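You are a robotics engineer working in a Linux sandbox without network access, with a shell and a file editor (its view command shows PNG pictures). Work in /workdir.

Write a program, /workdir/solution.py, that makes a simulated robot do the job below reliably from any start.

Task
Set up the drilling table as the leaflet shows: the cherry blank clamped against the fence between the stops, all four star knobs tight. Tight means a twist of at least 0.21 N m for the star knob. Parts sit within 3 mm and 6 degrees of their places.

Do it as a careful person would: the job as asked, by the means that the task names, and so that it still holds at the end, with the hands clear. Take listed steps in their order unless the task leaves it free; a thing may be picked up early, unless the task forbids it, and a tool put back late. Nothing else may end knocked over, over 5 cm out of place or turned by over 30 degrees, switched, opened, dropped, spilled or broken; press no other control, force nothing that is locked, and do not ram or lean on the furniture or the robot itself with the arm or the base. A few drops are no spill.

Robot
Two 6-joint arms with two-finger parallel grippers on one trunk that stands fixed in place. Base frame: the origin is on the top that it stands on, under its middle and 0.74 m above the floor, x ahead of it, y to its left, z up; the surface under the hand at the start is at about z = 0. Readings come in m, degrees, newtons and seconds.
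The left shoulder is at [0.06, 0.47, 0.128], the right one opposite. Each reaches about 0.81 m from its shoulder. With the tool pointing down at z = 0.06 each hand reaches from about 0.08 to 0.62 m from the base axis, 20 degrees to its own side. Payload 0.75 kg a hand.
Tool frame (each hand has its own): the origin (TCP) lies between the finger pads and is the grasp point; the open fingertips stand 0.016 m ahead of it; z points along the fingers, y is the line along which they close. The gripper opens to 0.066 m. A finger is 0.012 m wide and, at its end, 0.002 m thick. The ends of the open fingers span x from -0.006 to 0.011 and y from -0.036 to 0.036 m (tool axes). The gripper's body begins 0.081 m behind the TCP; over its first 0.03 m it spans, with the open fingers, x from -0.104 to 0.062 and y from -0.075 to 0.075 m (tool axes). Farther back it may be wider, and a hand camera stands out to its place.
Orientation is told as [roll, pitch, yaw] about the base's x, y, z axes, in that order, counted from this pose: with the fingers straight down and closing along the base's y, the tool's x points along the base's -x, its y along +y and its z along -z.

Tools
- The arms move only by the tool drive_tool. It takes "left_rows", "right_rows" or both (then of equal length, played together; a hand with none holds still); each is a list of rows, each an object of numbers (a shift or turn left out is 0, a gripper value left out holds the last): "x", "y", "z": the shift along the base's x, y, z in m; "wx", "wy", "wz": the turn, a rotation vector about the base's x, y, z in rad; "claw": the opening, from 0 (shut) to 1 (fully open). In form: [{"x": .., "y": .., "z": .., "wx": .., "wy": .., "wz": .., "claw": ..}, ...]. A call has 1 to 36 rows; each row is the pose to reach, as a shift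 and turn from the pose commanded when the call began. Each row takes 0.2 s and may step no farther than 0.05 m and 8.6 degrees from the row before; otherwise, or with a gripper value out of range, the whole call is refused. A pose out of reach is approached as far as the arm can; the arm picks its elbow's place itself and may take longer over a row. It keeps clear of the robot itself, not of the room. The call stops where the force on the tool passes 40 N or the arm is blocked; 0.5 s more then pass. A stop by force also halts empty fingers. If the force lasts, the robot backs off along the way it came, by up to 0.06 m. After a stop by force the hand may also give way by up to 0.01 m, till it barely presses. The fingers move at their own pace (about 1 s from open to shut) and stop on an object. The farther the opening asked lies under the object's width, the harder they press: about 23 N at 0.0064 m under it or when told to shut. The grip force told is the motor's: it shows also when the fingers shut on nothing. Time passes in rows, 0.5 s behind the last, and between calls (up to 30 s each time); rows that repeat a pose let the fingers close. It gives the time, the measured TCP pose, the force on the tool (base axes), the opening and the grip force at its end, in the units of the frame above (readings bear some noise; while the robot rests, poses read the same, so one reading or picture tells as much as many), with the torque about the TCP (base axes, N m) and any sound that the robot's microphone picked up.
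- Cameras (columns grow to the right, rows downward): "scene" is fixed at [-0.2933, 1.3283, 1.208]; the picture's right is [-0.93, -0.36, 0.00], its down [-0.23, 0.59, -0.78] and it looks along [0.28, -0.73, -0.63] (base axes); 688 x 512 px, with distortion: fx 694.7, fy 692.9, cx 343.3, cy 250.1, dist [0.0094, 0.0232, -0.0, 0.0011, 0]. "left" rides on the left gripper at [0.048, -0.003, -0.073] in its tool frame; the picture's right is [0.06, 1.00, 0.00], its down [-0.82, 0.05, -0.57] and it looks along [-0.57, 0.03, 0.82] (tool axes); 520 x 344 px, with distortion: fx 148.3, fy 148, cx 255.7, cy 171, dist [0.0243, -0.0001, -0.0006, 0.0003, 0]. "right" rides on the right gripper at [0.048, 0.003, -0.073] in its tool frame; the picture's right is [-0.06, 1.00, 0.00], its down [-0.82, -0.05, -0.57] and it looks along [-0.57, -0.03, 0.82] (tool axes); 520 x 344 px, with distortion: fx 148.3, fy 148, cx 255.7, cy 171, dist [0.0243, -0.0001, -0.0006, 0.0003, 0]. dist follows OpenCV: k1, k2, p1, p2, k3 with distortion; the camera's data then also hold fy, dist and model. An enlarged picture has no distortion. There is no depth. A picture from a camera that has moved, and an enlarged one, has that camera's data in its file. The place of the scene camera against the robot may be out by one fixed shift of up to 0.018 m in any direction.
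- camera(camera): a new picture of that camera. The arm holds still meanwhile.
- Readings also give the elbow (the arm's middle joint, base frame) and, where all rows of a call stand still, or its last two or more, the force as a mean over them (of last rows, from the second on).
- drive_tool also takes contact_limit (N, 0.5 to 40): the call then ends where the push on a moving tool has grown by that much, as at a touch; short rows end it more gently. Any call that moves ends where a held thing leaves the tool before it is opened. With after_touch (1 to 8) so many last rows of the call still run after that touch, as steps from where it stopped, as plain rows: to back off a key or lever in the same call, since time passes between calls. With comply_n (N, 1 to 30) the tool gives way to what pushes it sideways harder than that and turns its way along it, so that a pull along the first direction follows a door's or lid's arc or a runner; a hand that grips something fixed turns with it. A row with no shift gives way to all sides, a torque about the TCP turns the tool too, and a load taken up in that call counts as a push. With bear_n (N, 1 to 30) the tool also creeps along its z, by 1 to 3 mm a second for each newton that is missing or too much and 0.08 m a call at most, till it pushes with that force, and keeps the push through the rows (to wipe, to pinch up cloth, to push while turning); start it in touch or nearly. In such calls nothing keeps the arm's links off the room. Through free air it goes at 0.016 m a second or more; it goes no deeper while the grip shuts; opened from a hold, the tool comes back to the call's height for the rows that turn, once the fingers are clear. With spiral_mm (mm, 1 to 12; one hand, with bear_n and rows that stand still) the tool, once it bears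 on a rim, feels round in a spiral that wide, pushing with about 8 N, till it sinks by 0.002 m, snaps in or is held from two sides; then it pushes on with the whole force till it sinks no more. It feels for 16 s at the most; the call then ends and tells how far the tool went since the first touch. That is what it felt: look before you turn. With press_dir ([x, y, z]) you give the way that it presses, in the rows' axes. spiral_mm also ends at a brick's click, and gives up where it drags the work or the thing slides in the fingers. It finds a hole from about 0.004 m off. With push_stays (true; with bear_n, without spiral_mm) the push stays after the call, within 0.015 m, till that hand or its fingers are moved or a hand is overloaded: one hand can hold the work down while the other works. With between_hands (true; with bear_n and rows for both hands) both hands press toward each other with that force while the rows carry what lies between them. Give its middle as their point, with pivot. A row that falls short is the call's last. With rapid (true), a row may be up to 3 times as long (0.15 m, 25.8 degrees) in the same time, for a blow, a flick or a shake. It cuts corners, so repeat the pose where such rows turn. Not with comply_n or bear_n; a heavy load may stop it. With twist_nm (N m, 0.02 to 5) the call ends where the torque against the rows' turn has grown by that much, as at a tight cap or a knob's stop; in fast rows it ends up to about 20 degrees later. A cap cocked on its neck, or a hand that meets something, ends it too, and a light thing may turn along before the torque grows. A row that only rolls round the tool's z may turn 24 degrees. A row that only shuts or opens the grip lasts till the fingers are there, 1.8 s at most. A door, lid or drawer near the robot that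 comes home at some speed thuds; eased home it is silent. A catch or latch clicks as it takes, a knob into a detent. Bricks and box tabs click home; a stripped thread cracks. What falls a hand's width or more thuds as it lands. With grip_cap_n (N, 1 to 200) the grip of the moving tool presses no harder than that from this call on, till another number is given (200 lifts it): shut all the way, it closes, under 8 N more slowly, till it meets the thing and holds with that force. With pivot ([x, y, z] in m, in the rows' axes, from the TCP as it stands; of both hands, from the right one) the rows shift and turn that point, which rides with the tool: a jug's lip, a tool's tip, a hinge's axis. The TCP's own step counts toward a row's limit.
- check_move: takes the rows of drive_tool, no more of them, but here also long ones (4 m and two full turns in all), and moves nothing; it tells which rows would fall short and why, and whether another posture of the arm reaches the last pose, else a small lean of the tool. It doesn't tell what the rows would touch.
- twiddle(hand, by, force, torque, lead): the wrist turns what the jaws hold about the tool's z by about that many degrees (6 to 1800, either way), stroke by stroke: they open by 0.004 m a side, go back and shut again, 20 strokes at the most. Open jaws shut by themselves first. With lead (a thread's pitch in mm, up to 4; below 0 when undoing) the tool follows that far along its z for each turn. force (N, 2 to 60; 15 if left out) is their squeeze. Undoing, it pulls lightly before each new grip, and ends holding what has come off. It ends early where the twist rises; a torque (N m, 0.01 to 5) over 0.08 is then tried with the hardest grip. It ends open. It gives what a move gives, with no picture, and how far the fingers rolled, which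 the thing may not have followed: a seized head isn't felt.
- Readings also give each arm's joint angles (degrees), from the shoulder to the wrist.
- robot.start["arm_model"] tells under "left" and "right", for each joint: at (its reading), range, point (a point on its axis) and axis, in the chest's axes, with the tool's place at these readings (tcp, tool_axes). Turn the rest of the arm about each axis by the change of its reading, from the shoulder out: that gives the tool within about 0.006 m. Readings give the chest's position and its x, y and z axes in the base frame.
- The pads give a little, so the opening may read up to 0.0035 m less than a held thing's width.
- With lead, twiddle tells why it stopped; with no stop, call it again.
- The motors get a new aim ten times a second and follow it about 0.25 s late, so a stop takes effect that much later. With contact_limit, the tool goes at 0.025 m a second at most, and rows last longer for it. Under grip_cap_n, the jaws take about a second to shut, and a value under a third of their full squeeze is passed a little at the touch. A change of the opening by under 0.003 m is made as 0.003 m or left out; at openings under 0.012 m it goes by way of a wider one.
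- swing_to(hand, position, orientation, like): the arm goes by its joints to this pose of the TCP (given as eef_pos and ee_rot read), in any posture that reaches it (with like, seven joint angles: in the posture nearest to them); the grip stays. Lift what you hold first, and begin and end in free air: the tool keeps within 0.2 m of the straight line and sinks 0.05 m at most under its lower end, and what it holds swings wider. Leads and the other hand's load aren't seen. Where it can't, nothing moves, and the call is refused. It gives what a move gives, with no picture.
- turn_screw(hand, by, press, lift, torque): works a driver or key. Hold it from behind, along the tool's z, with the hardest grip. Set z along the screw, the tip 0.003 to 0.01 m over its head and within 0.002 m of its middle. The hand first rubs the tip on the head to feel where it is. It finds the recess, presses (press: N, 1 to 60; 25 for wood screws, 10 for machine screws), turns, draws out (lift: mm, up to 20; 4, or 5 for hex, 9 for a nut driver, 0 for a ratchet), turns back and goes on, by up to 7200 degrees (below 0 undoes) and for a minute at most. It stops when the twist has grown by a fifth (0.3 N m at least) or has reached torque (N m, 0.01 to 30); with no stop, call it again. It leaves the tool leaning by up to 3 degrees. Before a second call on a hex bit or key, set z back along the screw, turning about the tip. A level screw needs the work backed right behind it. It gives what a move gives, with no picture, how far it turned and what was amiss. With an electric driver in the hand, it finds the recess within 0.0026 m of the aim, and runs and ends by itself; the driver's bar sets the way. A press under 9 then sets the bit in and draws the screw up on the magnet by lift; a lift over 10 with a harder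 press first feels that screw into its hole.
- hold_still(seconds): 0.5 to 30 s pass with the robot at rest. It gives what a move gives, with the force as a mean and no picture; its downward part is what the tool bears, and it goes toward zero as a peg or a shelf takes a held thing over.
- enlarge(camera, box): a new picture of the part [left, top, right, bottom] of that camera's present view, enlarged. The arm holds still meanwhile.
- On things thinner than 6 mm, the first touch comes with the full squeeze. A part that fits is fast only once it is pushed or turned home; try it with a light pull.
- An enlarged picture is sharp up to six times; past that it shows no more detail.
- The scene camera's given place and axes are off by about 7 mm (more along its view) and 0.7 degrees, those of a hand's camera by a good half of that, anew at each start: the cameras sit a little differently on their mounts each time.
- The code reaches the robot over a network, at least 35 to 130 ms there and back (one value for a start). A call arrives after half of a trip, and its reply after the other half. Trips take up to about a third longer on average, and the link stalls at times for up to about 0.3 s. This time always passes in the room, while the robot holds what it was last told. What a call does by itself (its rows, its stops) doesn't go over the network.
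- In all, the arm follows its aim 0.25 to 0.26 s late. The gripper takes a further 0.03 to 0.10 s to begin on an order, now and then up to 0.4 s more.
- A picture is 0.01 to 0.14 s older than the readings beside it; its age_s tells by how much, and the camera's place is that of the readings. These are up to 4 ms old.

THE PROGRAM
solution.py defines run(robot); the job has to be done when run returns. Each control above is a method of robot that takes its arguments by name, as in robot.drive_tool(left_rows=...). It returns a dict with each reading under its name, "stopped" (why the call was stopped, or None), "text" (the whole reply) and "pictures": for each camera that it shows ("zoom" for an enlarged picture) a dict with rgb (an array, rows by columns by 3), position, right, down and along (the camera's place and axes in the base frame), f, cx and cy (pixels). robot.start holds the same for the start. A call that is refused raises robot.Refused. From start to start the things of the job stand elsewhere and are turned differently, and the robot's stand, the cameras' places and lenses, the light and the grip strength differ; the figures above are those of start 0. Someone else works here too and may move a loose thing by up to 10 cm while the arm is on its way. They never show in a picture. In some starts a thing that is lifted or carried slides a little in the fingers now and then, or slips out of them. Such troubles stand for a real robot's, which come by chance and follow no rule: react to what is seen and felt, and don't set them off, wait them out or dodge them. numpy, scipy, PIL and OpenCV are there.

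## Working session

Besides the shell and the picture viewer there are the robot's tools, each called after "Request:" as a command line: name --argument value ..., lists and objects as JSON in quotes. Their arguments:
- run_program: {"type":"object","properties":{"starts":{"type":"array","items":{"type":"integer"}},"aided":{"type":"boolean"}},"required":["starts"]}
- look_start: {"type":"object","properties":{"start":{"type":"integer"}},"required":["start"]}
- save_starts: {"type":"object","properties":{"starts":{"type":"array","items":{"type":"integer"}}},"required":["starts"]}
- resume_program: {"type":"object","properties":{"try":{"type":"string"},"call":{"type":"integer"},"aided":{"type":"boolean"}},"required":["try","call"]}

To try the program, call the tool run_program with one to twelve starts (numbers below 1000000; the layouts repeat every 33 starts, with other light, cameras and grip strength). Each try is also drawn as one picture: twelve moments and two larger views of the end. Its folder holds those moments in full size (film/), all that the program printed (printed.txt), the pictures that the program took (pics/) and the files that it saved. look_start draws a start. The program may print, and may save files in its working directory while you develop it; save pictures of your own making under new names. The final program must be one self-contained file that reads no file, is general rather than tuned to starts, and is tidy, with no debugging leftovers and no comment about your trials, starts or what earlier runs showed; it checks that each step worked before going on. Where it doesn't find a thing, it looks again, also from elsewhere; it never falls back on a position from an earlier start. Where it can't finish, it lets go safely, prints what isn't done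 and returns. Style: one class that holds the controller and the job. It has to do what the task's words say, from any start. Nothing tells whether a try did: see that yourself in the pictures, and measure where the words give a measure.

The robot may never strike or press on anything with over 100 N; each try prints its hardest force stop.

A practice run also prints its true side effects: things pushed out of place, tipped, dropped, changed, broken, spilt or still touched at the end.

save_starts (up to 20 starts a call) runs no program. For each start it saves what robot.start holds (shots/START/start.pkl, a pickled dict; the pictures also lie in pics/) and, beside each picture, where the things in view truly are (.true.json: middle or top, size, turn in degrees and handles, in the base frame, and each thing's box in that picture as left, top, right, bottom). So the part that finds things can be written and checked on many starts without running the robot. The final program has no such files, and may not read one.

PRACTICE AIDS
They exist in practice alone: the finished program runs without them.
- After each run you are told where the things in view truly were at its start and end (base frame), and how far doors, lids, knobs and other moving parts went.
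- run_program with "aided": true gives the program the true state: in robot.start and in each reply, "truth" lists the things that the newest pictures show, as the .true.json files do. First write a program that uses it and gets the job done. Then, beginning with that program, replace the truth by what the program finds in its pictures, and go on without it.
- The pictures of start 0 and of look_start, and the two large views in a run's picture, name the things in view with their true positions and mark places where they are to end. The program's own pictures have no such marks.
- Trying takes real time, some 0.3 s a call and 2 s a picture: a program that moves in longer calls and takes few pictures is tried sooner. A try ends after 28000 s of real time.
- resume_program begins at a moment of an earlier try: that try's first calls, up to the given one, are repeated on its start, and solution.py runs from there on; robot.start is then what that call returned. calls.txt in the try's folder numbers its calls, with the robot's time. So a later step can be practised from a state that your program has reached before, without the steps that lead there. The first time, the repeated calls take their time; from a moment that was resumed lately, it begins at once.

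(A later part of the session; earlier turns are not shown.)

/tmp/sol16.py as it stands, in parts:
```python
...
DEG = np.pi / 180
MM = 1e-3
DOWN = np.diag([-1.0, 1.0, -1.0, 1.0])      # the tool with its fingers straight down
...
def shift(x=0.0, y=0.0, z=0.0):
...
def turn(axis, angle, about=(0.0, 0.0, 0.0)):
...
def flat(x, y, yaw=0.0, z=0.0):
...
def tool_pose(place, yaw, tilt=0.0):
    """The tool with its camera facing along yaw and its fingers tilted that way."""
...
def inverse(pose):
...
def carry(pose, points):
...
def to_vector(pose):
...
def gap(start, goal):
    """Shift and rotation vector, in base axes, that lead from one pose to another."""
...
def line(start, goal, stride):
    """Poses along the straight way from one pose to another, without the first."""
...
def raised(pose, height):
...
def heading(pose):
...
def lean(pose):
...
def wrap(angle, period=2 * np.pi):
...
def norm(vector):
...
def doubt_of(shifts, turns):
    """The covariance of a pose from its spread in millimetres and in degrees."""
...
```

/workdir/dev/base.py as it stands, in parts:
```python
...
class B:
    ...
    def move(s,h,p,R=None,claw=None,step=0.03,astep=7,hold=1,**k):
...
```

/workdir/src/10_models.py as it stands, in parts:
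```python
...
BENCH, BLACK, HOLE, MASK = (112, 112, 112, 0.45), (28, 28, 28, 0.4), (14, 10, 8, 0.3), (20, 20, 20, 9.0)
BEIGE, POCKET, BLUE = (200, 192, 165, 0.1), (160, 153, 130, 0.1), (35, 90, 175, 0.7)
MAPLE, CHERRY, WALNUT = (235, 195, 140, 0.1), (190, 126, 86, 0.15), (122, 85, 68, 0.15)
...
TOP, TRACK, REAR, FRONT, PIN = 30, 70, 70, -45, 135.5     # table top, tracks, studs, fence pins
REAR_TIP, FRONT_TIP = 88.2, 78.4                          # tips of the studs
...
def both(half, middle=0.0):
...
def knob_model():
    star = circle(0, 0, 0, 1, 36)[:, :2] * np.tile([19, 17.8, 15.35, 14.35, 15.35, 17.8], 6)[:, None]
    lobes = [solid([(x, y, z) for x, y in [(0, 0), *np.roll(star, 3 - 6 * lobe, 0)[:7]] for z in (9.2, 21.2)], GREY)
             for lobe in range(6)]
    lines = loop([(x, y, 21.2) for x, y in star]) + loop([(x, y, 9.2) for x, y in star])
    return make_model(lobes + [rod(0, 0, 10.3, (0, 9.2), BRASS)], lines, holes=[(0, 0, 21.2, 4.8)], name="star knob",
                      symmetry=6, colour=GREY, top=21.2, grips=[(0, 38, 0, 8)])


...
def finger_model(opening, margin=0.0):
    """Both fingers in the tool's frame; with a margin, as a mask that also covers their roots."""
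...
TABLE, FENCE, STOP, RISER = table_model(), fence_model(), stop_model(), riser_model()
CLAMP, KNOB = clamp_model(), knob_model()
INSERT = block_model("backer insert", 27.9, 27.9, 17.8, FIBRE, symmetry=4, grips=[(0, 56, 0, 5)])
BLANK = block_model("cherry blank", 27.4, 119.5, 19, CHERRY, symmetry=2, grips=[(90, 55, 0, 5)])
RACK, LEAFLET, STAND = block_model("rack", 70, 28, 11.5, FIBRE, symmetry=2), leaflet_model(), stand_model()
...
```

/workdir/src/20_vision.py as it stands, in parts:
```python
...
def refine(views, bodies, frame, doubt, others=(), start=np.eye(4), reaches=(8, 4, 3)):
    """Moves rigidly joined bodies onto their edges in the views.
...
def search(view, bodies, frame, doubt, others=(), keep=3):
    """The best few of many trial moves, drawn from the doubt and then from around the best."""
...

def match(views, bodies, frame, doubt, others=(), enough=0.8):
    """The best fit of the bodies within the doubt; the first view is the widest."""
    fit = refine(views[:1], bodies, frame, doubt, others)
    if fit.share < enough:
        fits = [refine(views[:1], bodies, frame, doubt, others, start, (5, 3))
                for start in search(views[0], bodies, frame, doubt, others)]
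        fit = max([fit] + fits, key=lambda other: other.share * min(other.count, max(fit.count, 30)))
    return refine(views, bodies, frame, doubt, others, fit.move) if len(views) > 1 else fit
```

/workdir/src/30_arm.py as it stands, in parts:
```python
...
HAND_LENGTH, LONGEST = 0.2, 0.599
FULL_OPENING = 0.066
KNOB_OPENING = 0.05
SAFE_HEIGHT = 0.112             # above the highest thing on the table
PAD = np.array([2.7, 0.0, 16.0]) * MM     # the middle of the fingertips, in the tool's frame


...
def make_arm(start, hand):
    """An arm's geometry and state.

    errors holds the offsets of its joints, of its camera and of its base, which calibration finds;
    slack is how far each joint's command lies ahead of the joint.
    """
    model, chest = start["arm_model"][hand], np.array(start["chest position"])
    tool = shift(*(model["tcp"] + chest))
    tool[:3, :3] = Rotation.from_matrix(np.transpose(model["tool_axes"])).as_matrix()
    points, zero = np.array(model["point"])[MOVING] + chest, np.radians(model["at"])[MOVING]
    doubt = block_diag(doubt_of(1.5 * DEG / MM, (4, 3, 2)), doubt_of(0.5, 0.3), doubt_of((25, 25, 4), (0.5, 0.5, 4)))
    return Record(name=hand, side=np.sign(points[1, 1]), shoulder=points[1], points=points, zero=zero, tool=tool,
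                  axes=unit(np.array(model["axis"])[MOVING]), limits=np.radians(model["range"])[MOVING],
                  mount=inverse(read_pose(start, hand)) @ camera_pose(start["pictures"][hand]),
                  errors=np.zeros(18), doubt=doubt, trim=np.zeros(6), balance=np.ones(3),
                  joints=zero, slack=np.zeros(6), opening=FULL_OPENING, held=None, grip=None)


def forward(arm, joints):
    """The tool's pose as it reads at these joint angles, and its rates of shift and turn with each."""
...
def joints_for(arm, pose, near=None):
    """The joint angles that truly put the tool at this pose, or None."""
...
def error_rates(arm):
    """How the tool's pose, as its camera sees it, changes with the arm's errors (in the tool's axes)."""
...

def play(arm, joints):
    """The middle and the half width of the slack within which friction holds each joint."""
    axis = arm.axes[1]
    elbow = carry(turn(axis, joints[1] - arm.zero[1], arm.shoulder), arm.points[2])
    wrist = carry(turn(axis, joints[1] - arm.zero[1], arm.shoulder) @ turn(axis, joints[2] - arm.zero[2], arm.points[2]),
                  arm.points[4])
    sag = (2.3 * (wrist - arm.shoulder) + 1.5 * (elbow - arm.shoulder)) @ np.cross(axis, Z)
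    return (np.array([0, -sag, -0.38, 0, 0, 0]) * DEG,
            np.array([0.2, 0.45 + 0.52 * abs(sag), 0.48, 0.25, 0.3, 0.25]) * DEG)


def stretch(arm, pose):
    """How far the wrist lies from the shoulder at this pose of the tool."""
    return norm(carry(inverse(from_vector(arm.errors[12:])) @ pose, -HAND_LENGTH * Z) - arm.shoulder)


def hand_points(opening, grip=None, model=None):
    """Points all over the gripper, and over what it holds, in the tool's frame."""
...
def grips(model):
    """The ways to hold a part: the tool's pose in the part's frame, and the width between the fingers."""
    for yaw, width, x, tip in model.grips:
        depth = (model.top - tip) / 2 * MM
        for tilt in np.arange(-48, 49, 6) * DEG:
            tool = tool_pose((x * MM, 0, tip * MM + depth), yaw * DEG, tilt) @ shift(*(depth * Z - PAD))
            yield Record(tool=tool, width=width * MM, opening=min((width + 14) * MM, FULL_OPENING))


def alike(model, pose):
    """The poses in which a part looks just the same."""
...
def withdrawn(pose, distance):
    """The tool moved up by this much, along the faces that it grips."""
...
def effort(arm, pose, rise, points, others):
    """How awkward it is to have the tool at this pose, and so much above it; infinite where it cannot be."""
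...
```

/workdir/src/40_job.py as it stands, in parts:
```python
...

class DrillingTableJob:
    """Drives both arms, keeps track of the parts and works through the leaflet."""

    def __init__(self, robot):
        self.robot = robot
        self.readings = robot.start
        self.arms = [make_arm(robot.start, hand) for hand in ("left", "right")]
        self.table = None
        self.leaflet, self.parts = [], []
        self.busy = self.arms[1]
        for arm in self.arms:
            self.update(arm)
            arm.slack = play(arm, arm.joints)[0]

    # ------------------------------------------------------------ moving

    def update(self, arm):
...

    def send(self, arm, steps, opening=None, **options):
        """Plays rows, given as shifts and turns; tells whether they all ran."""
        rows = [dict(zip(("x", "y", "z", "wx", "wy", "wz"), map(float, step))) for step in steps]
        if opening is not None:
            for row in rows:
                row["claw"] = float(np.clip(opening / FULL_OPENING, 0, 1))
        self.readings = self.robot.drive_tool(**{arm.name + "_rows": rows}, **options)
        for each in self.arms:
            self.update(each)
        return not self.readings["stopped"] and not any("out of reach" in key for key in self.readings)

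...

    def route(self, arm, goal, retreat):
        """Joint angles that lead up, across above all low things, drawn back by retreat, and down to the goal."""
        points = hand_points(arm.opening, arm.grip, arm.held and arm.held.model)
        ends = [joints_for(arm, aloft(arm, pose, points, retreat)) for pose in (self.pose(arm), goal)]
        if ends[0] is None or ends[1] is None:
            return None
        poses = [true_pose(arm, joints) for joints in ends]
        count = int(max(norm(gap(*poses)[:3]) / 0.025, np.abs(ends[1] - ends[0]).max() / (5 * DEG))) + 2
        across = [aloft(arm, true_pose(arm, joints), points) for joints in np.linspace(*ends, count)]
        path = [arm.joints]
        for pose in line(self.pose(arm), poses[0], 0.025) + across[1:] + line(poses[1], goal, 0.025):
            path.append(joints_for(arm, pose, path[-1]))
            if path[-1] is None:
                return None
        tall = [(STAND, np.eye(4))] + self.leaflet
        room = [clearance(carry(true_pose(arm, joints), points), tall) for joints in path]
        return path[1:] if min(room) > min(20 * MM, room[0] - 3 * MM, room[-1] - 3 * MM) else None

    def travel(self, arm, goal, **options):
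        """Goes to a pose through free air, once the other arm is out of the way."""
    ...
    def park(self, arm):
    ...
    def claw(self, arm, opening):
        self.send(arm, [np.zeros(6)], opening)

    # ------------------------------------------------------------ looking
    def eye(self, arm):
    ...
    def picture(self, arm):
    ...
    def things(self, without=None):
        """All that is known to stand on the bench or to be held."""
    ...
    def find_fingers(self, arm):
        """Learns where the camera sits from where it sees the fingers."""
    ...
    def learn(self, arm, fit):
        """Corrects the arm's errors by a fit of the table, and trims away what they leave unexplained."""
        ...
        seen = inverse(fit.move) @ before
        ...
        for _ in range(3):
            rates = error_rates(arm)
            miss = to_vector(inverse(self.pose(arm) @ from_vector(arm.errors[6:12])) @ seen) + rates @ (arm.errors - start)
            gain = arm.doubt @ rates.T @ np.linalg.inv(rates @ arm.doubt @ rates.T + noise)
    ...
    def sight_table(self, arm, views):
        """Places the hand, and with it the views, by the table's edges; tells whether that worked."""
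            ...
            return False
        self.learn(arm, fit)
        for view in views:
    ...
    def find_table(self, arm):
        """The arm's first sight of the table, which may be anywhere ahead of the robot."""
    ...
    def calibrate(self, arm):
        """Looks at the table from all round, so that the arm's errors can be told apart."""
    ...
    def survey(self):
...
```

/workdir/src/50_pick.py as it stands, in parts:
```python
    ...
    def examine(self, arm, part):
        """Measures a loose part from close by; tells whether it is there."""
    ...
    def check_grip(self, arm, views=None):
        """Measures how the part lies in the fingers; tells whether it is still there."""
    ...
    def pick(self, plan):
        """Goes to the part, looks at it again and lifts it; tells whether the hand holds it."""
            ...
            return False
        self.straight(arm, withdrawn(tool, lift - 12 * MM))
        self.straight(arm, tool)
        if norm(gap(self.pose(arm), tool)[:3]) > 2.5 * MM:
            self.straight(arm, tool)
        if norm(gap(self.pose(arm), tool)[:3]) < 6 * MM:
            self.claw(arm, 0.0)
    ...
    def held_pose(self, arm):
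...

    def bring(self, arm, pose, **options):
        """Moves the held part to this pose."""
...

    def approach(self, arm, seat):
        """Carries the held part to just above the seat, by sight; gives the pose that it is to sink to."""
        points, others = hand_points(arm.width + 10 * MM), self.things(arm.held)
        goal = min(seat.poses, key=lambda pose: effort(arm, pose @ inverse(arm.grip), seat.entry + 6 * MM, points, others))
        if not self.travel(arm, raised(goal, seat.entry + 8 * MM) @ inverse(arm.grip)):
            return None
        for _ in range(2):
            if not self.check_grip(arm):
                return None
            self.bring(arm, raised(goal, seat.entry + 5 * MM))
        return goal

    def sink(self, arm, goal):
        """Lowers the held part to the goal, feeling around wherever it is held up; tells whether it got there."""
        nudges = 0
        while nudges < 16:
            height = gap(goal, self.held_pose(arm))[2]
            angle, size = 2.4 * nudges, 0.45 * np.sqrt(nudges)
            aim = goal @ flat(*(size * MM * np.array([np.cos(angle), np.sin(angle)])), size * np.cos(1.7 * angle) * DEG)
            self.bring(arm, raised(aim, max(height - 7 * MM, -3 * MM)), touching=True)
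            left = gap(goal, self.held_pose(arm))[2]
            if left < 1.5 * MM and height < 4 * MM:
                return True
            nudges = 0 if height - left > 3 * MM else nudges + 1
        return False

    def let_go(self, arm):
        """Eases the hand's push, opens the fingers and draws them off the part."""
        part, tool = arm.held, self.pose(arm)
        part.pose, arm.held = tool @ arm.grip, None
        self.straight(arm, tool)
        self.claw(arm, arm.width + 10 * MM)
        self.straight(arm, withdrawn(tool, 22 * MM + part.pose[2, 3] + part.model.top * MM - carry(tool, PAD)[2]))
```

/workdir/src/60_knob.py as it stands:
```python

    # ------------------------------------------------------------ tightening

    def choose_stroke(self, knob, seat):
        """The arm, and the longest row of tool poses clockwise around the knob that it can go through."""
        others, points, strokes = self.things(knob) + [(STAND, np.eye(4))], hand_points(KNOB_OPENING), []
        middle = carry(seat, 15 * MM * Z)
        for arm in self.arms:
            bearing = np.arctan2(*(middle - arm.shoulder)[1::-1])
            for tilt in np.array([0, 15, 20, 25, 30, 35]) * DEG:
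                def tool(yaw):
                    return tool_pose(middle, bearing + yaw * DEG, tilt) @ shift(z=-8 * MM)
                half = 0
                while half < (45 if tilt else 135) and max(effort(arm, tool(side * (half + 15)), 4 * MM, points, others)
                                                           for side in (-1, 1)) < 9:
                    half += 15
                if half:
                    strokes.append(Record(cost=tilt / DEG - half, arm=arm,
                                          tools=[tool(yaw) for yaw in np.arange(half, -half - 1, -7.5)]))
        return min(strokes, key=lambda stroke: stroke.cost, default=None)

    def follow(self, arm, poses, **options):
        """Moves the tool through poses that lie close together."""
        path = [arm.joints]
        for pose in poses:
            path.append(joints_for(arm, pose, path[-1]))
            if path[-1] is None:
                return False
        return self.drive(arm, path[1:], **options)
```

```bash
cd /workdir && cp -r src /tmp/src_old && python3 - <<'EOF'
import re
def sub(path, old, new, count=1):
    s=open(path).read()
    assert old in s, (path, old[:60])
    open(path,'w').write(s.replace(old,new,count))
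def between(path, a, b, new):
    s=open(path).read(); i=s.index(a); j=s.index(b,i) if b else len(s)
    open(path,'w').write(s[:i]+new+s[j:])

# ---- models / vision
sub('src/10_models.py',"(160, 153, 130, 0.1)","(110, 105, 90, 1.0)")
sub('src/10_models.py',"grips=[(0, 38, 0, 8)]","grips=[(30, 32, 0, 6)]")
between('src/20_vision.py',"def match(",None,'''def match(views, bodies, frame, doubt, others=(), enough=0.8):
    """The best fit of the bodies within the doubt; the first view is the widest."""
    def merit(other):
        step = to_vector(inverse(frame) @ other.move @ frame)
        return other.share * min(other.count / max(fit.count, 30), 1) - 0.008 * step @ np.linalg.solve(doubt, step)

    fit = refine(views[:1], bodies, frame, doubt, others)
    if fit.share < enough:
        fit = max([fit] + [refine(views[:1], bodies, frame, doubt, others, start, (5, 3))
                           for start in search(views[0], bodies, frame, doubt, others)], key=merit)
    return refine(views, bodies, frame, doubt, others, fit.move) if len(views) > 1 else fit
''')

# ---- arm
sub('src/30_arm.py',"    slack is how far each joint's command lies ahead of the joint.","    command holds the joint angles that it was last told, as far as its moves have shown them.")
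sub('src/30_arm.py',"joints=zero, slack=np.zeros(6), opening","joints=zero, command=zero, moves=0, opening")
between('src/30_arm.py',"def play(","def stretch(",'''def play(arm, joints):
    """The middle and the half width of the slack within which friction holds each joint behind its command."""
    axis, outward = arm.axes[1], np.cross(arm.axes[1], Z)
    upper = turn(axis, joints[1] - arm.zero[1], arm.shoulder)
    elbow = carry(upper, arm.points[2])
    wrist = carry(upper @ turn(axis, joints[2] - arm.zero[2], arm.points[2]), arm.points[4])
    hand = forward(arm, np.r_[arm.zero[0], joints[1:]])[0][:3, 2] * HAND_LENGTH
    upper_arm, forearm, hand = np.array([elbow - arm.shoulder, wrist - elbow, hand]) @ outward
    sag = [0, 3.2 * upper_arm + 2.7 * forearm + 0.6 * hand, 1.45 * forearm + 0.6 * hand, 0, 1.3 * hand, 0]
    return -np.array(sag) * DEG, np.array([0.14, 0.35 + 1.67 * abs(upper_arm + forearm), 0.39, 0.10, 0.14, 0.16]) * DEG


''')
sub('src/30_arm.py',"min((width + 14) * MM, FULL_OPENING)","min((width + (18 if model is KNOB else 14)) * MM, FULL_OPENING)")

# ---- job
sub('src/40_job.py',"            arm.slack = play(arm, arm.joints)[0]\n\n    # ---","            arm.command = arm.joints + play(arm, arm.joints)[0]\n\n    # ---")
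between('src/40_job.py',"    def send(","    def route(",'''    def send(self, arm, commands, opening=None, **options):
        """Commands these joint angles, a row each; tells whether they all ran."""
        claw = {} if opening is None else {"claw": float(np.clip(opening / FULL_OPENING, 0, 1))}
        for first in range(0, len(commands), 36):
            start, chunk = forward(arm, arm.command)[0], commands[first:first + 36]
            steps = [gap(start, forward(arm, command)[0]).tolist() for command in chunk]
            rows = [dict(zip(("x", "y", "z", "wx", "wy", "wz"), step), **claw) for step in steps]
            self.readings = self.robot.drive_tool(**{arm.name + "_rows": rows}, **options)
            arm.command = chunk[-1]
            for each in self.arms:
                self.update(each)
            if self.readings["stopped"] or any("out of reach" in key for key in self.readings):
                middle, half = play(arm, arm.joints)
                arm.command, arm.moves = arm.joints + np.clip(0, middle - half, middle + half), 0
                return False
        return True

    def drive(self, arm, path, touching=False, **options):
        """Leads the joints through a list of angles, each commanded ahead by what its friction holds back.

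        The move ends with the commands in the middle of the slack, where the arm rests without creeping.
        """
        aims, anchor, ways = [], arm.joints, np.zeros(6)
        for joints in path:
            middle, half = play(arm, joints)
            moving = np.abs(joints - anchor) > 0.04 * DEG
            ways, anchor = np.where(moving, np.sign(joints - anchor), ways), np.where(moving, joints, anchor)
            aims += [] if aims else [arm.joints + middle + 0.8 * ways * half]
            aims.append(joints + middle + ways * half)
        commands = [arm.command]
        for aim in aims + aims[-1:] * 4 + [path[-1] + middle]:
            step = gap(forward(arm, commands[-1])[0], forward(arm, aim)[0])
            count = int(max(norm(step[:3]) / 0.035, norm(step[3:]) / (8 * DEG))) + 1
            commands += list(np.linspace(commands[-1], aim, count + 1)[1:])
        if not self.send(arm, commands[1:], **options):
            return False
        if not touching:
            arm.moves += 1
            arm.command = arm.command + max(1 / arm.moves, 0.35) * (arm.joints - path[-1])
        return True

    def follow(self, arm, poses, **options):
        """Moves the tool through poses that lie close together."""
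        path = [arm.joints]
        for pose in poses:
            path.append(joints_for(arm, pose, path[-1]))
            if path[-1] is None:
                return False
        return self.drive(arm, path[1:], **options)

    def straight(self, arm, goal, stride=0.012, **options):
        return self.follow(arm, line(self.pose(arm), goal, stride), **options)

    def settle(self, arm, goal, tolerance):
        """Moves straight to the goal, and again while the tool ends beside it."""
        for _ in range(4):
            if not self.straight(arm, goal) or norm(gap(self.pose(arm), goal)[:3] * (1, 1, 0.4)) < tolerance:
                return

''')
sub('src/40_job.py',"""        self.send(arm, [np.zeros(6)], opening)
""","""        \"\"\"Eases whatever push the hand has, and then moves the fingers.\"\"\"
        self.drive(arm, [arm.joints], touching=True)
        self.send(arm, [arm.command], opening)
""")
between('src/40_job.py',"        rates = error_rates(arm)\n        doubt = 4","        self.learn(arm, fit)",'''        arm.doubt[12:, 12:] += doubt_of((0.3, 0.3, 0), (0, 0, 0.03))     # the table may slide a little
        rates = error_rates(arm)
        for doubt in (doubt_of(1.2, 0.3), doubt_of(6, 1.5)):
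            fit = match(views, [(TABLE, self.table)], self.pose(arm), 4 * rates @ arm.doubt @ rates.T + doubt, self.things(TABLE))
            if fit.share > 0.6 and fit.count >= 60:
                break
        else:
            return False
''')

sub('src/50_pick.py',"""        self.straight(arm, withdrawn(tool, lift - 12 * MM))
        self.straight(arm, tool)
        if norm(gap(self.pose(arm), tool)[:3]) > 2.5 * MM:
            self.straight(arm, tool)
""","""        self.settle(arm, withdrawn(tool, lift - 14 * MM), 1.5 * MM)
        self.straight(arm, tool, 6 * MM)
        if norm(gap(self.pose(arm), tool)[:3]) > 2.5 * MM:
            self.straight(arm, tool, touching=True)
""")
between('src/50_pick.py',"    def bring(",None,'''    def approach(self, arm, seat):
        """Carries the held part to just above the seat, by sight; gives the pose that it is to sink to."""
        points, others = hand_points(arm.width + 10 * MM), self.things(arm.held)
        goal = min(seat.poses, key=lambda pose: effort(arm, pose @ inverse(arm.grip), seat.entry + 6 * MM, points, others))
        if not self.travel(arm, raised(goal, seat.entry + 9 * MM) @ inverse(arm.grip)):
            return None
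        for _ in range(2):
            if not self.check_grip(arm):
                return None
            self.settle(arm, raised(goal, seat.entry + 4 * MM) @ inverse(arm.grip), 0.9 * MM)
        return goal

    def height(self, arm, goal):
        return gap(goal, self.held_pose(arm))[2]

    def lower(self, arm, goal, level):
        """Lowers the held part, in steps too short to press hard, to this height; tells whether it got there."""
        while True:
            before = self.height(arm, goal)
            aim = raised(goal, max(before - 4.5 * MM, level - 3 * MM))
            ran = self.straight(arm, aim @ inverse(arm.grip), 2.5 * MM, touching=True)
            left = self.height(arm, goal)
            if not ran or left < level + 0.3 * MM or before - left < 1.2 * MM:
                return left < level + 2.5 * MM

    def feel(self, arm, goal, size):
        """Slides the held part round a spiral while it rests lightly, so that it drops into its fit."""
        centre, twist = raised(goal, self.height(arm, goal) - 2 * MM), min(size / arm.held.model.radius, 3 * DEG)
        poses = []
        for angle in np.linspace(0, 6 * np.pi, 29):
            swell = min(angle / (3 * np.pi), 1, 6 - angle / np.pi)
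            poses.append(centre @ flat(*swell * np.array([size * np.cos(angle), size * np.sin(angle), twist * np.sin(1.6 * angle)])))
        self.follow(arm, [pose @ inverse(arm.grip) for pose in poses], touching=True)

    def sink(self, arm, seat, goal):
        """Brings the held part through the mouth of its seat and home; tells whether it is seen to sit there."""
        for attempt in range(7):
            aim = goal @ flat(*0.6 * MM * np.sqrt(attempt) * np.array([np.cos(2.4 * attempt), np.sin(2.4 * attempt)]))
            for level in [seat.entry - 5 * MM] * int(10 * MM < seat.entry < self.height(arm, goal) + 5 * MM) + [0]:
                if not self.lower(arm, aim, level):
                    self.feel(arm, aim, (2.0 + 0.3 * attempt) * MM)
                    self.lower(arm, aim, level)
                if not self.check_grip(arm):
                    return False
                tilt = lean(inverse(goal) @ self.held_pose(arm))
                if self.height(arm, goal) > level + 3 * MM or tilt > 4 * DEG:
                    break
            else:
                return True
            clear = min(self.height(arm, goal) + 4 * MM + tilt * arm.held.model.radius, seat.entry + 6 * MM)
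            self.straight(arm, raised(self.pose(arm), max(clear - self.height(arm, goal), 3 * MM)), touching=True)
            self.settle(arm, raised(aim, clear) @ inverse(arm.grip), 1.2 * MM)
        return False

    def let_go(self, arm):
        """Opens the fingers and draws them off the part."""
        part, tool = arm.held, self.pose(arm)
        part.pose, arm.held = tool @ arm.grip, None
        self.claw(arm, arm.width + (16 if part.model is KNOB else 9) * MM)
        self.straight(arm, withdrawn(tool, 22 * MM + part.pose[2, 3] + part.model.top * MM - carry(tool, PAD)[2]))

    def place(self, arm, seat):
        """Sets the held part into the seat and lets go; tells whether it is then seen there."""
        part, goal = arm.held, self.approach(arm, seat)
        if goal is None or not self.sink(arm, seat, goal):
            return False
        self.let_go(arm)
        return self.examine(arm, part) and sits(part, seat)

    def install(self, seat):
        """Fits one of the loose parts into the seat; gives that part."""
        for _ in range(8):
            plan = self.plan(seat, [part for part in self.parts if part.model is seat.model and not part.fitted])
            if plan is None:
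                self.survey()
                continue
            part, arm, source = plan.part, plan.take.arm, plan.part.pose
            if not self.pick(plan):
                continue
            if self.place(arm, seat if plan.via is None else make_seat(seat.model, plan.via)):
                if plan.via is None:
                    part.fitted = True
                    return part
            elif arm.held:
                if abs(arm.opening - arm.width) < 7 * MM:
                    self.place(arm, make_seat(seat.model, source))
                if arm.held:
                    arm.held = None
                    self.claw(arm, FULL_OPENING)
                    self.survey()
        raise Unfinished(f"the {seat.model.name} is not in its place")
''')
open('src/60_knob.py','w').write('''
    # ------------------------------------------------------------ tightening

    def choose_stroke(self, knob, seat):
        """The arm, its pose at the knob, and how far it can swing round the knob to either side."""
        others, points, strokes = self.things(knob) + [(STAND, np.eye(4))], hand_points(KNOB_OPENING), []
        middle = carry(seat, 15 * MM * Z)
        for arm in self.arms:
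            bearing = np.arctan2(*(middle - arm.shoulder)[1::-1])
            for tilt in np.array([0, 12, 18, 24, 30, 36, 42]) * DEG:
                tool, worst = tool_pose(middle, bearing, tilt) @ shift(z=-8 * MM), 0.0
                for swing in np.arange(0, 61 if tilt else 121, 15):
                    worst = max(worst, *(effort(arm, turn(Z, side * swing * DEG, middle) @ tool, 4 * MM, points, others)
                                         for side in (-1, 1)))
                    if swing and swing % 30 == 0 and worst < np.inf:
                        strokes.append(Record(cost=worst + 180 / swing, arm=arm, tool=tool, swing=swing * DEG))
        return min(strokes, key=lambda stroke: stroke.cost, default=None)

    def twist(self, arm, axis, angle, stride, torque):
        """Turns the gripped knob clockwise about an axis in the tool's frame, till it resists with this torque."""
        tool = self.pose(arm)
        poses = [raised(turn(Z, -step, carry(tool, axis)), -PITCH * step / (2 * np.pi)) @ tool
                 for step in np.linspace(0, angle, int(angle / stride) + 2)[1:]]
        return self.follow(arm, poses, touching=True, twist_nm=torque)

    def screw(self, knob, seat):
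        """Turns a knob down its stud, stroke by stroke, and tightens it; tells whether it is down and tight."""
        stroke = self.choose_stroke(knob, seat)
        if stroke is None or not self.travel(stroke.arm, withdrawn(stroke.tool, 40 * MM), opening=KNOB_OPENING):
            return False
        arm, middle, notch = stroke.arm, seat[:3, 3], 2 * np.pi / KNOB.symmetry
        if not self.examine(arm, knob):
            return False
        self.settle(arm, withdrawn(stroke.tool, 25 * MM), 1.2 * MM)
        self.straight(arm, stroke.tool, 6 * MM)
        axis = carry(inverse(stroke.tool), middle)
        phase, holds = heading(knob.pose @ inverse(stroke.tool @ DOWN)) + notch / 2, 0
        for _ in range(70):
            start = stroke.swing + 10 * DEG - (stroke.swing + 10 * DEG - phase) % notch
            now = heading(self.pose(arm) @ inverse(stroke.tool))
            self.follow(arm, [turn(Z, angle, middle) @ stroke.tool
                              for angle in np.linspace(now, start, int(abs(start - now) / (7.5 * DEG)) + 2)[1:]])
            self.settle(arm, turn(Z, start, middle) @ stroke.tool, 1.3 * MM) if norm(carry(self.pose(arm), axis)[:2] - middle[:2]) > 1.3 * MM else None
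            self.claw(arm, 0.0)
            if not 26 * MM < arm.opening < 41 * MM:
                break
            if holds:
                free = self.twist(arm, axis, min(start + stroke.swing, notch), 1.5 * DEG, TIGHT)
            else:
                free = self.twist(arm, axis, start + stroke.swing, 7.5 * DEG, 0.15)
            holds = 0 if free else holds + 1
            phase = heading(self.pose(arm) @ inverse(stroke.tool))
            self.claw(arm, KNOB_OPENING)
            if holds == 3:
                break
        self.claw(arm, KNOB_OPENING)
        self.straight(arm, withdrawn(self.pose(arm), 35 * MM))
        return self.examine(arm, knob) and holds == 3 and gap(seat, knob.pose)[2] < 3.5 * MM

    def fit_knob(self, x, y, z):
        seat = self.table @ shift(x * MM, y * MM, z * MM)
        start = make_seat(KNOB, raised(seat, THREAD), 6.3)
        start.poses = [start.poses[0] @ turn(Z, angle * DEG) for angle in range(0, 360, 15)]
        knob = self.install(start)
        if not any(self.screw(knob, seat) for _ in range(3)):
            raise Unfinished("a star knob is not tight")

    # ------------------------------------------------------------ sliding the blank home

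    def push(self, part, start, distance, opening):
        """Pushes a part with the fingertips along the x axis of start, which lies on its side; gives the arm."""
        others, points, ways = self.things(part) + [(STAND, np.eye(4))], hand_points(opening), []
        for arm in self.arms:
            for yaw, tilt in [(0, tilt) for tilt in range(0, 49, 6)] + [(180, -tilt) for tilt in range(0, 49, 6)]:
                tool = tool_pose((0, 0, 7 * MM), yaw * DEG, tilt * DEG) @ shift(*-PAD)
                edge = carry(tool, finger_model(opening).points)
                tool = start @ shift(-edge[edge[:, 2] < part.model.top * MM, 0].max()) @ tool
                poses = [shift(*start[:3, 0] * step) @ tool for step in (-7 * MM, distance)]
                ways.append((max(effort(arm, pose, 25 * MM, points, others) for pose in poses), arm, tool))
        cost, arm, tool = min(ways, key=lambda way: way[0])
        way = start[:3, 0]
        behind = shift(*-way * 7 * MM) @ tool
        if cost == np.inf or not self.travel(arm, raised(behind, 30 * MM), opening=opening):
            raise Unfinished(f"the {part.model.name} is out of reach")
        self.sight_table(arm, [self.picture(arm)])
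        self.settle(arm, raised(behind, 18 * MM), 1.5 * MM)
        self.straight(arm, behind, 6 * MM)
        done = -7 * MM
        while done < distance - 0.5 * MM:
            before = done
            self.straight(arm, shift(*way * min(done + 4 * MM, distance + 1 * MM)) @ tool, 2 * MM, touching=True)
            done = gap(tool, self.pose(arm))[:3] @ way
            if done - before < 0.8 * MM:
                break
        back = shift(*-way * 6 * MM) @ self.pose(arm)
        self.follow(arm, line(self.pose(arm), back, 3 * MM) + line(back, raised(back, 40 * MM), 10 * MM))
        part.pose = shift(*way * max(done, 0)) @ part.pose
        return arm

    def fit_blank(self, fence, stops):
        """Sets the blank down ahead of the stops, where the fingers have room, and slides it against the fence."""
        half_x, half_y = BLANK.corners.max(0)[:2]
        home = fence @ shift(-20 * MM - half_x, np.mean([carry(inverse(fence), stop.pose[:3, 3])[1] for stop in stops]))
        blank = self.install(make_seat(BLANK, home @ shift(-27 * MM)))
        for _ in range(4):
            miss = gap(np.eye(4), inverse(home) @ blank.pose)
            arm = self.push(blank, home @ shift(miss[0] - half_x), 3 * MM - miss[0], FULL_OPENING)
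            for pose in (blank.pose, *(blank.pose @ turn(Z, yaw * DEG) for yaw in (-4, 4))):
                blank.pose = pose
                if self.examine(arm, blank):
                    break
            miss = inverse(home) @ blank.pose
            skew = wrap(heading(miss), np.pi)
            if miss[0, 3] - abs(skew) * half_y > -2 * MM:
                return
            if abs(skew) > 1.2 * DEG:     # a corner has caught on a stop
                side = np.sign(skew)
                end = home @ flat(*miss[:2, 3], skew) @ flat(-4 * MM, side * half_y, -side * np.pi / 2)
                arm = self.push(blank, end, max(side * miss[1, 3], 0) + 1.5 * MM, 0.0)
                self.examine(arm, blank)
        raise Unfinished("the blank does not lie against the fence")

    # ------------------------------------------------------------ the leaflet's steps

    def seat(self, model, x, y, z, entry):
        return make_seat(model, self.table @ shift(x * MM, y * MM, z * MM), entry)

    def level(self, part):
        """A part's pose, flat on the table and turned like it."""
        local = inverse(self.table) @ part.pose
        return self.table @ flat(*local[:2, 3], wrap(heading(local), np.pi), TOP * MM)

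    def prepare(self):
        for arm in self.arms:
            if not (self.find_fingers(arm) and self.find_table(arm) and self.calibrate(arm)):
                raise Unfinished("the drilling table was not found")
        self.survey()

    def assemble(self):
        self.install(self.seat(INSERT, 20, 0, TOP - 18, 18))
        fence = self.install(self.seat(FENCE, REAR, 0, TOP, REAR_TIP - TOP))
        for y in both(TRACK):
            self.fit_knob(REAR, y, TOP + FENCE.top)
        self.examine(self.busy, fence)
        stops = [self.install(make_seat(STOP, self.level(fence) @ shift(y=y * MM), FENCE.top)) for y in both(PIN)]
        self.fit_blank(self.level(fence), stops)
        for y in both(TRACK):
            self.install(self.seat(RISER, FRONT, y, TOP - 5, FRONT_TIP - TOP + 5))
        for y in both(TRACK):
            self.install(self.seat(CLAMP, FRONT, y, TOP + BLANK.top, FRONT_TIP - TOP - BLANK.top))
        for y in both(TRACK):
            self.fit_knob(FRONT, y, TOP + BLANK.top + CLAMP.top)
        self.park(self.busy)
''')
sub('src/30_arm.py',"KNOB_OPENING = 0.05\n","KNOB_OPENING = 0.05\nPITCH, THREAD = 1.25 * MM, 7 * MM     # the studs' pitch, and how far a knob travels on its thread\nTIGHT = 0.3                           # N m, with a margin over the 0.21 that is asked for\n")
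sub('src/40_job.py',"class DrillingTableJob:",'''class Unfinished(Exception):
    """A step of the leaflet could not be done."""


def make_seat(model, pose, entry=0.0):
    """Where a part belongs, and how many millimetres above that its fit begins."""
    return Record(model=model, poses=alike(model, pose), entry=entry * MM)


def sits(part, seat):
    misses = [gap(pose, part.pose) for pose in seat.poses]
    miss = min(misses, key=lambda each: norm(each[3:]))
    return norm(miss[:2]) < 2.5 * MM and abs(miss[2]) < 3.2 * MM and norm(miss[3:]) < (10 if part.model is KNOB else 5) * DEG


class DrillingTableJob:''')
EOF
cat > dev/trace.py <<'EOF'
OUT=open('trace.txt','w')
def T(*a): print(*a,file=OUT,flush=True)
def v6(g): return ' '.join('%.1f'%x for x in np.asarray(g)/np.r_[[MM]*3,[DEG]*3])
def instrument(job,spy):
    g=globals(); m0=g['match']; depth=[0]
    def match(views,bodies,frame,doubt,others=(),*a,**k):
        f=m0(views,bodies,frame,doubt,others,*a,**k)
        if not getattr(job,'quiet',0): T(' '*depth[0]+'m',len(spy.log)-1,getattr(bodies[0][0],'name','fingers'),'%.2f'%f.share,f.count,v6(to_vector(inverse(frame)@f.move@frame)))
        return f
    g['match']=match; i0=g['identify']; last=[None]
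    def identify(*a,**k): last[0]=i0(*a,**k); return last[0]
    g['identify']=identify
    def wrap_(name,quiet=False,post=None):
        if not hasattr(job,name): return
        f=getattr(job,name)
        def w(*a,**k):
            n=len(spy.log); job.quiet=getattr(job,'quiet',0)+quiet; depth[0]+=1
            try: r=f(*a,**k)
            finally: job.quiet-=quiet; depth[0]-=1
            if not job.quiet: T(' '*depth[0]+name,'%d-%d'%(n,len(spy.log)-1),post(r,*a,**k) if post else r if isinstance(r,(bool,np.bool_,type(None))) else '..')
            return r
        setattr(job,name,w)
    s0=job.send
    def send(arm,*a,**k):
        r=s0(arm,*a,**k); R=job.readings
        if R['stopped'] or R.get('heard') or not r: T(' '*depth[0]+'EVENT',len(spy.log)-1,arm.name,R['stopped'],R.get('heard'),[k for k in R if 'reach' in k],'held',arm.held and arm.held.model.name,v6(to_vector(job.pose(arm)))[:20])
        return r
    job.send=send
    def tb(p): return v6(to_vector(inverse(job.table)@p))
    def mv(r,arm,goal,*a,**k):
        R=job.readings; goal=goal[-1] if isinstance(goal,list) else goal
        return '%s %s z%.1f err %s F %s'%(r,arm.name[0],goal[2,3]/MM,v6(gap(goal,job.pose(arm))),np.round(R[arm.name+'_force']).astype(int).tolist())
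    def pl(r,seat,*a):
        if r is None: return 'none'
        t=r.take.tool
        return '%s cost %.1f %s at %s slant %.0f via %s'%(seat.model.name,r.cost,r.take.arm.name,(t[:3,3]/MM).round().tolist(),np.degrees(np.arccos(-t[2,2]*0.999999)),None if r.via is None else (r.via[:3,3]/MM).round().tolist())
    for n in ('find_fingers','find_table','calibrate','park'): wrap_(n,True)
    wrap_('survey',True,lambda r,*a,**k:[p.model.name.split()[-1] for p in job.parts if not p.fitted])
    wrap_('examine',True,lambda r,arm,p,*a,**k:'%s %s %.2f %s'%(r,p.model.name,last[0].share,tb(p.pose)))
    wrap_('follow',post=mv); wrap_('travel',post=mv); wrap_('plan',post=pl)
    wrap_('claw',post=lambda r,arm,o:'%.1f -> %.1f %s N'%(o/MM,arm.opening/MM,job.readings[arm.name+'_finger_force']))
    wrap_('check_grip',post=lambda r,arm,*a,**k:'%s %s'%(r,tb(job.held_pose(arm))))
    wrap_('lower',post=lambda r,arm,goal,level:'%s level %.1f miss %s'%(r,level/MM,v6(gap(goal,job.held_pose(arm)))))
    wrap_('twist',post=lambda r,arm,axis,angle,stride,tq:'%s %.0f by %.1f tq %.2f now %.1f M %s op %.1f'%(r,angle/DEG,stride/DEG,tq,heading(job.pose(arm)@DOWN)/DEG,job.readings[arm.name+'_moment'],arm.opening/MM))
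    wrap_('choose_stroke',post=lambda r,*a:r and '%s cost %.1f swing %.0f slant %.0f'%(r.arm.name,r.cost,r.swing/DEG,np.degrees(np.arccos(-r.tool[2,2]*0.999999))))
    wrap_('install',post=lambda r,seat:'INSTALLED %s %s'%(r.model.name,tb(r.pose)))
    for n in ('pick','approach','sink','feel','let_go','place','screw','push','fit_blank','verify'): wrap_(n)
EOF
cat > dev/x8.py <<'EOF'
def experiment(robot):
    job=DrillingTableJob(robot); instrument(job,robot)
    job.prepare(); job.assemble()
EOF
./mk.sh x8
```

```text
(no output)
```

Request:
run_program --starts '[1]' --aided true

```text
start 1: the program ran to its end; ended at 1242 s after 504 calls; force stops 0; side effects: none; picture: runs/020_start1/film.png
truly, at the start (base frame, m): drilling table middle [0.395, 0.06, 0.044], turned -90.0 degrees; backer insert middle [0.471, 0.479, 0.009], turned -173.0 degrees; maple fence middle [0.219, 0.014, 0.029], turned 87.0 degrees; cherry rail blank middle [0.392, 0.282, 0.01], turned -5.0 degrees; stop block middle [0.058, 0.266, 0.029], turned -43.0 degrees; walnut riser middle [0.166, -0.265, 0.015], turned 69.0 degrees; hold-down arm middle [0.382, -0.373, 0.008], turned 173.0 degrees; stop block middle [0.355, 0.536, 0.029], turned 101.0 degrees; walnut riser middle [0.477, -0.192, 0.015], turned -73.0 degrees; hold-down arm middle [0.578, -0.235, 0.008], turned -154.0 degrees; star knob middle [0.244, -0.255, 0.011], turned -60.0 degrees; star knob middle [0.271, -0.41, 0.011], turned 87.0 degrees; star knob middle [0.328, -0.268, 0.011], turned -150.0 degrees; star knob middle [0.247, -0.321, 0.011], turned -19.0 degrees; drilling table leaflet middle [0.686, 0.14, 0.133], turned -95.0 degrees
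truly, at the end (base frame, m): drilling table middle [0.408, 0.033, 0.044], turned -97.0 degrees; backer insert middle [0.428, 0.03, 0.021], turned 173.0 degrees; maple fence middle [0.477, 0.025, 0.059], turned 84.0 degrees; cherry rail blank middle [0.392, 0.282, 0.01], turned -5.0 degrees; stop block middle [0.058, 0.266, 0.029], turned -43.0 degrees; walnut riser middle [0.166, -0.265, 0.015], turned 69.0 degrees; hold-down arm middle [0.382, -0.373, 0.008], turned 173.0 degrees; stop block middle [0.355, 0.536, 0.029], turned 101.0 degrees; walnut riser middle [0.477, -0.192, 0.015], turned -73.0 degrees; hold-down arm middle [0.578, -0.235, 0.008], turned -154.0 degrees; star knob middle [0.244, -0.255, 0.011], turned -60.0 degrees; star knob middle [0.469, -0.045, 0.085], turned 35.0 degrees; star knob middle [0.328, -0.268, 0.011], turned -150.0 degrees; star knob middle [0.247, -0.321, 0.011], turned -19.0 degrees; drilling table leaflet middle [0.686, 0.14, 0.133], turned -95.0 degrees
Traceback (most recent call last):
  File "solution.py", line 1506, in run
    try: experiment(spy)
         ~~~~~~~~~~^^^^^
  File "solution.py", line 1558, in experiment
    job.prepare(); job.assemble()
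                   ~~~~~~~~~~~~^^
  File "solution.py", line 1475, in assemble
    self.fit_knob(REAR, y, TOP + FENCE.top)
    ~~~~~~~~~~~~~^^^^^^^^^^^^^^^^^^^^^^^^^^
  File "solution.py", line 1398, in fit_knob
    raise Unfinished("a star knob is not tight")
<run_path>.Unfinished: a star knob is not tight
cpu 71 calls 505
```

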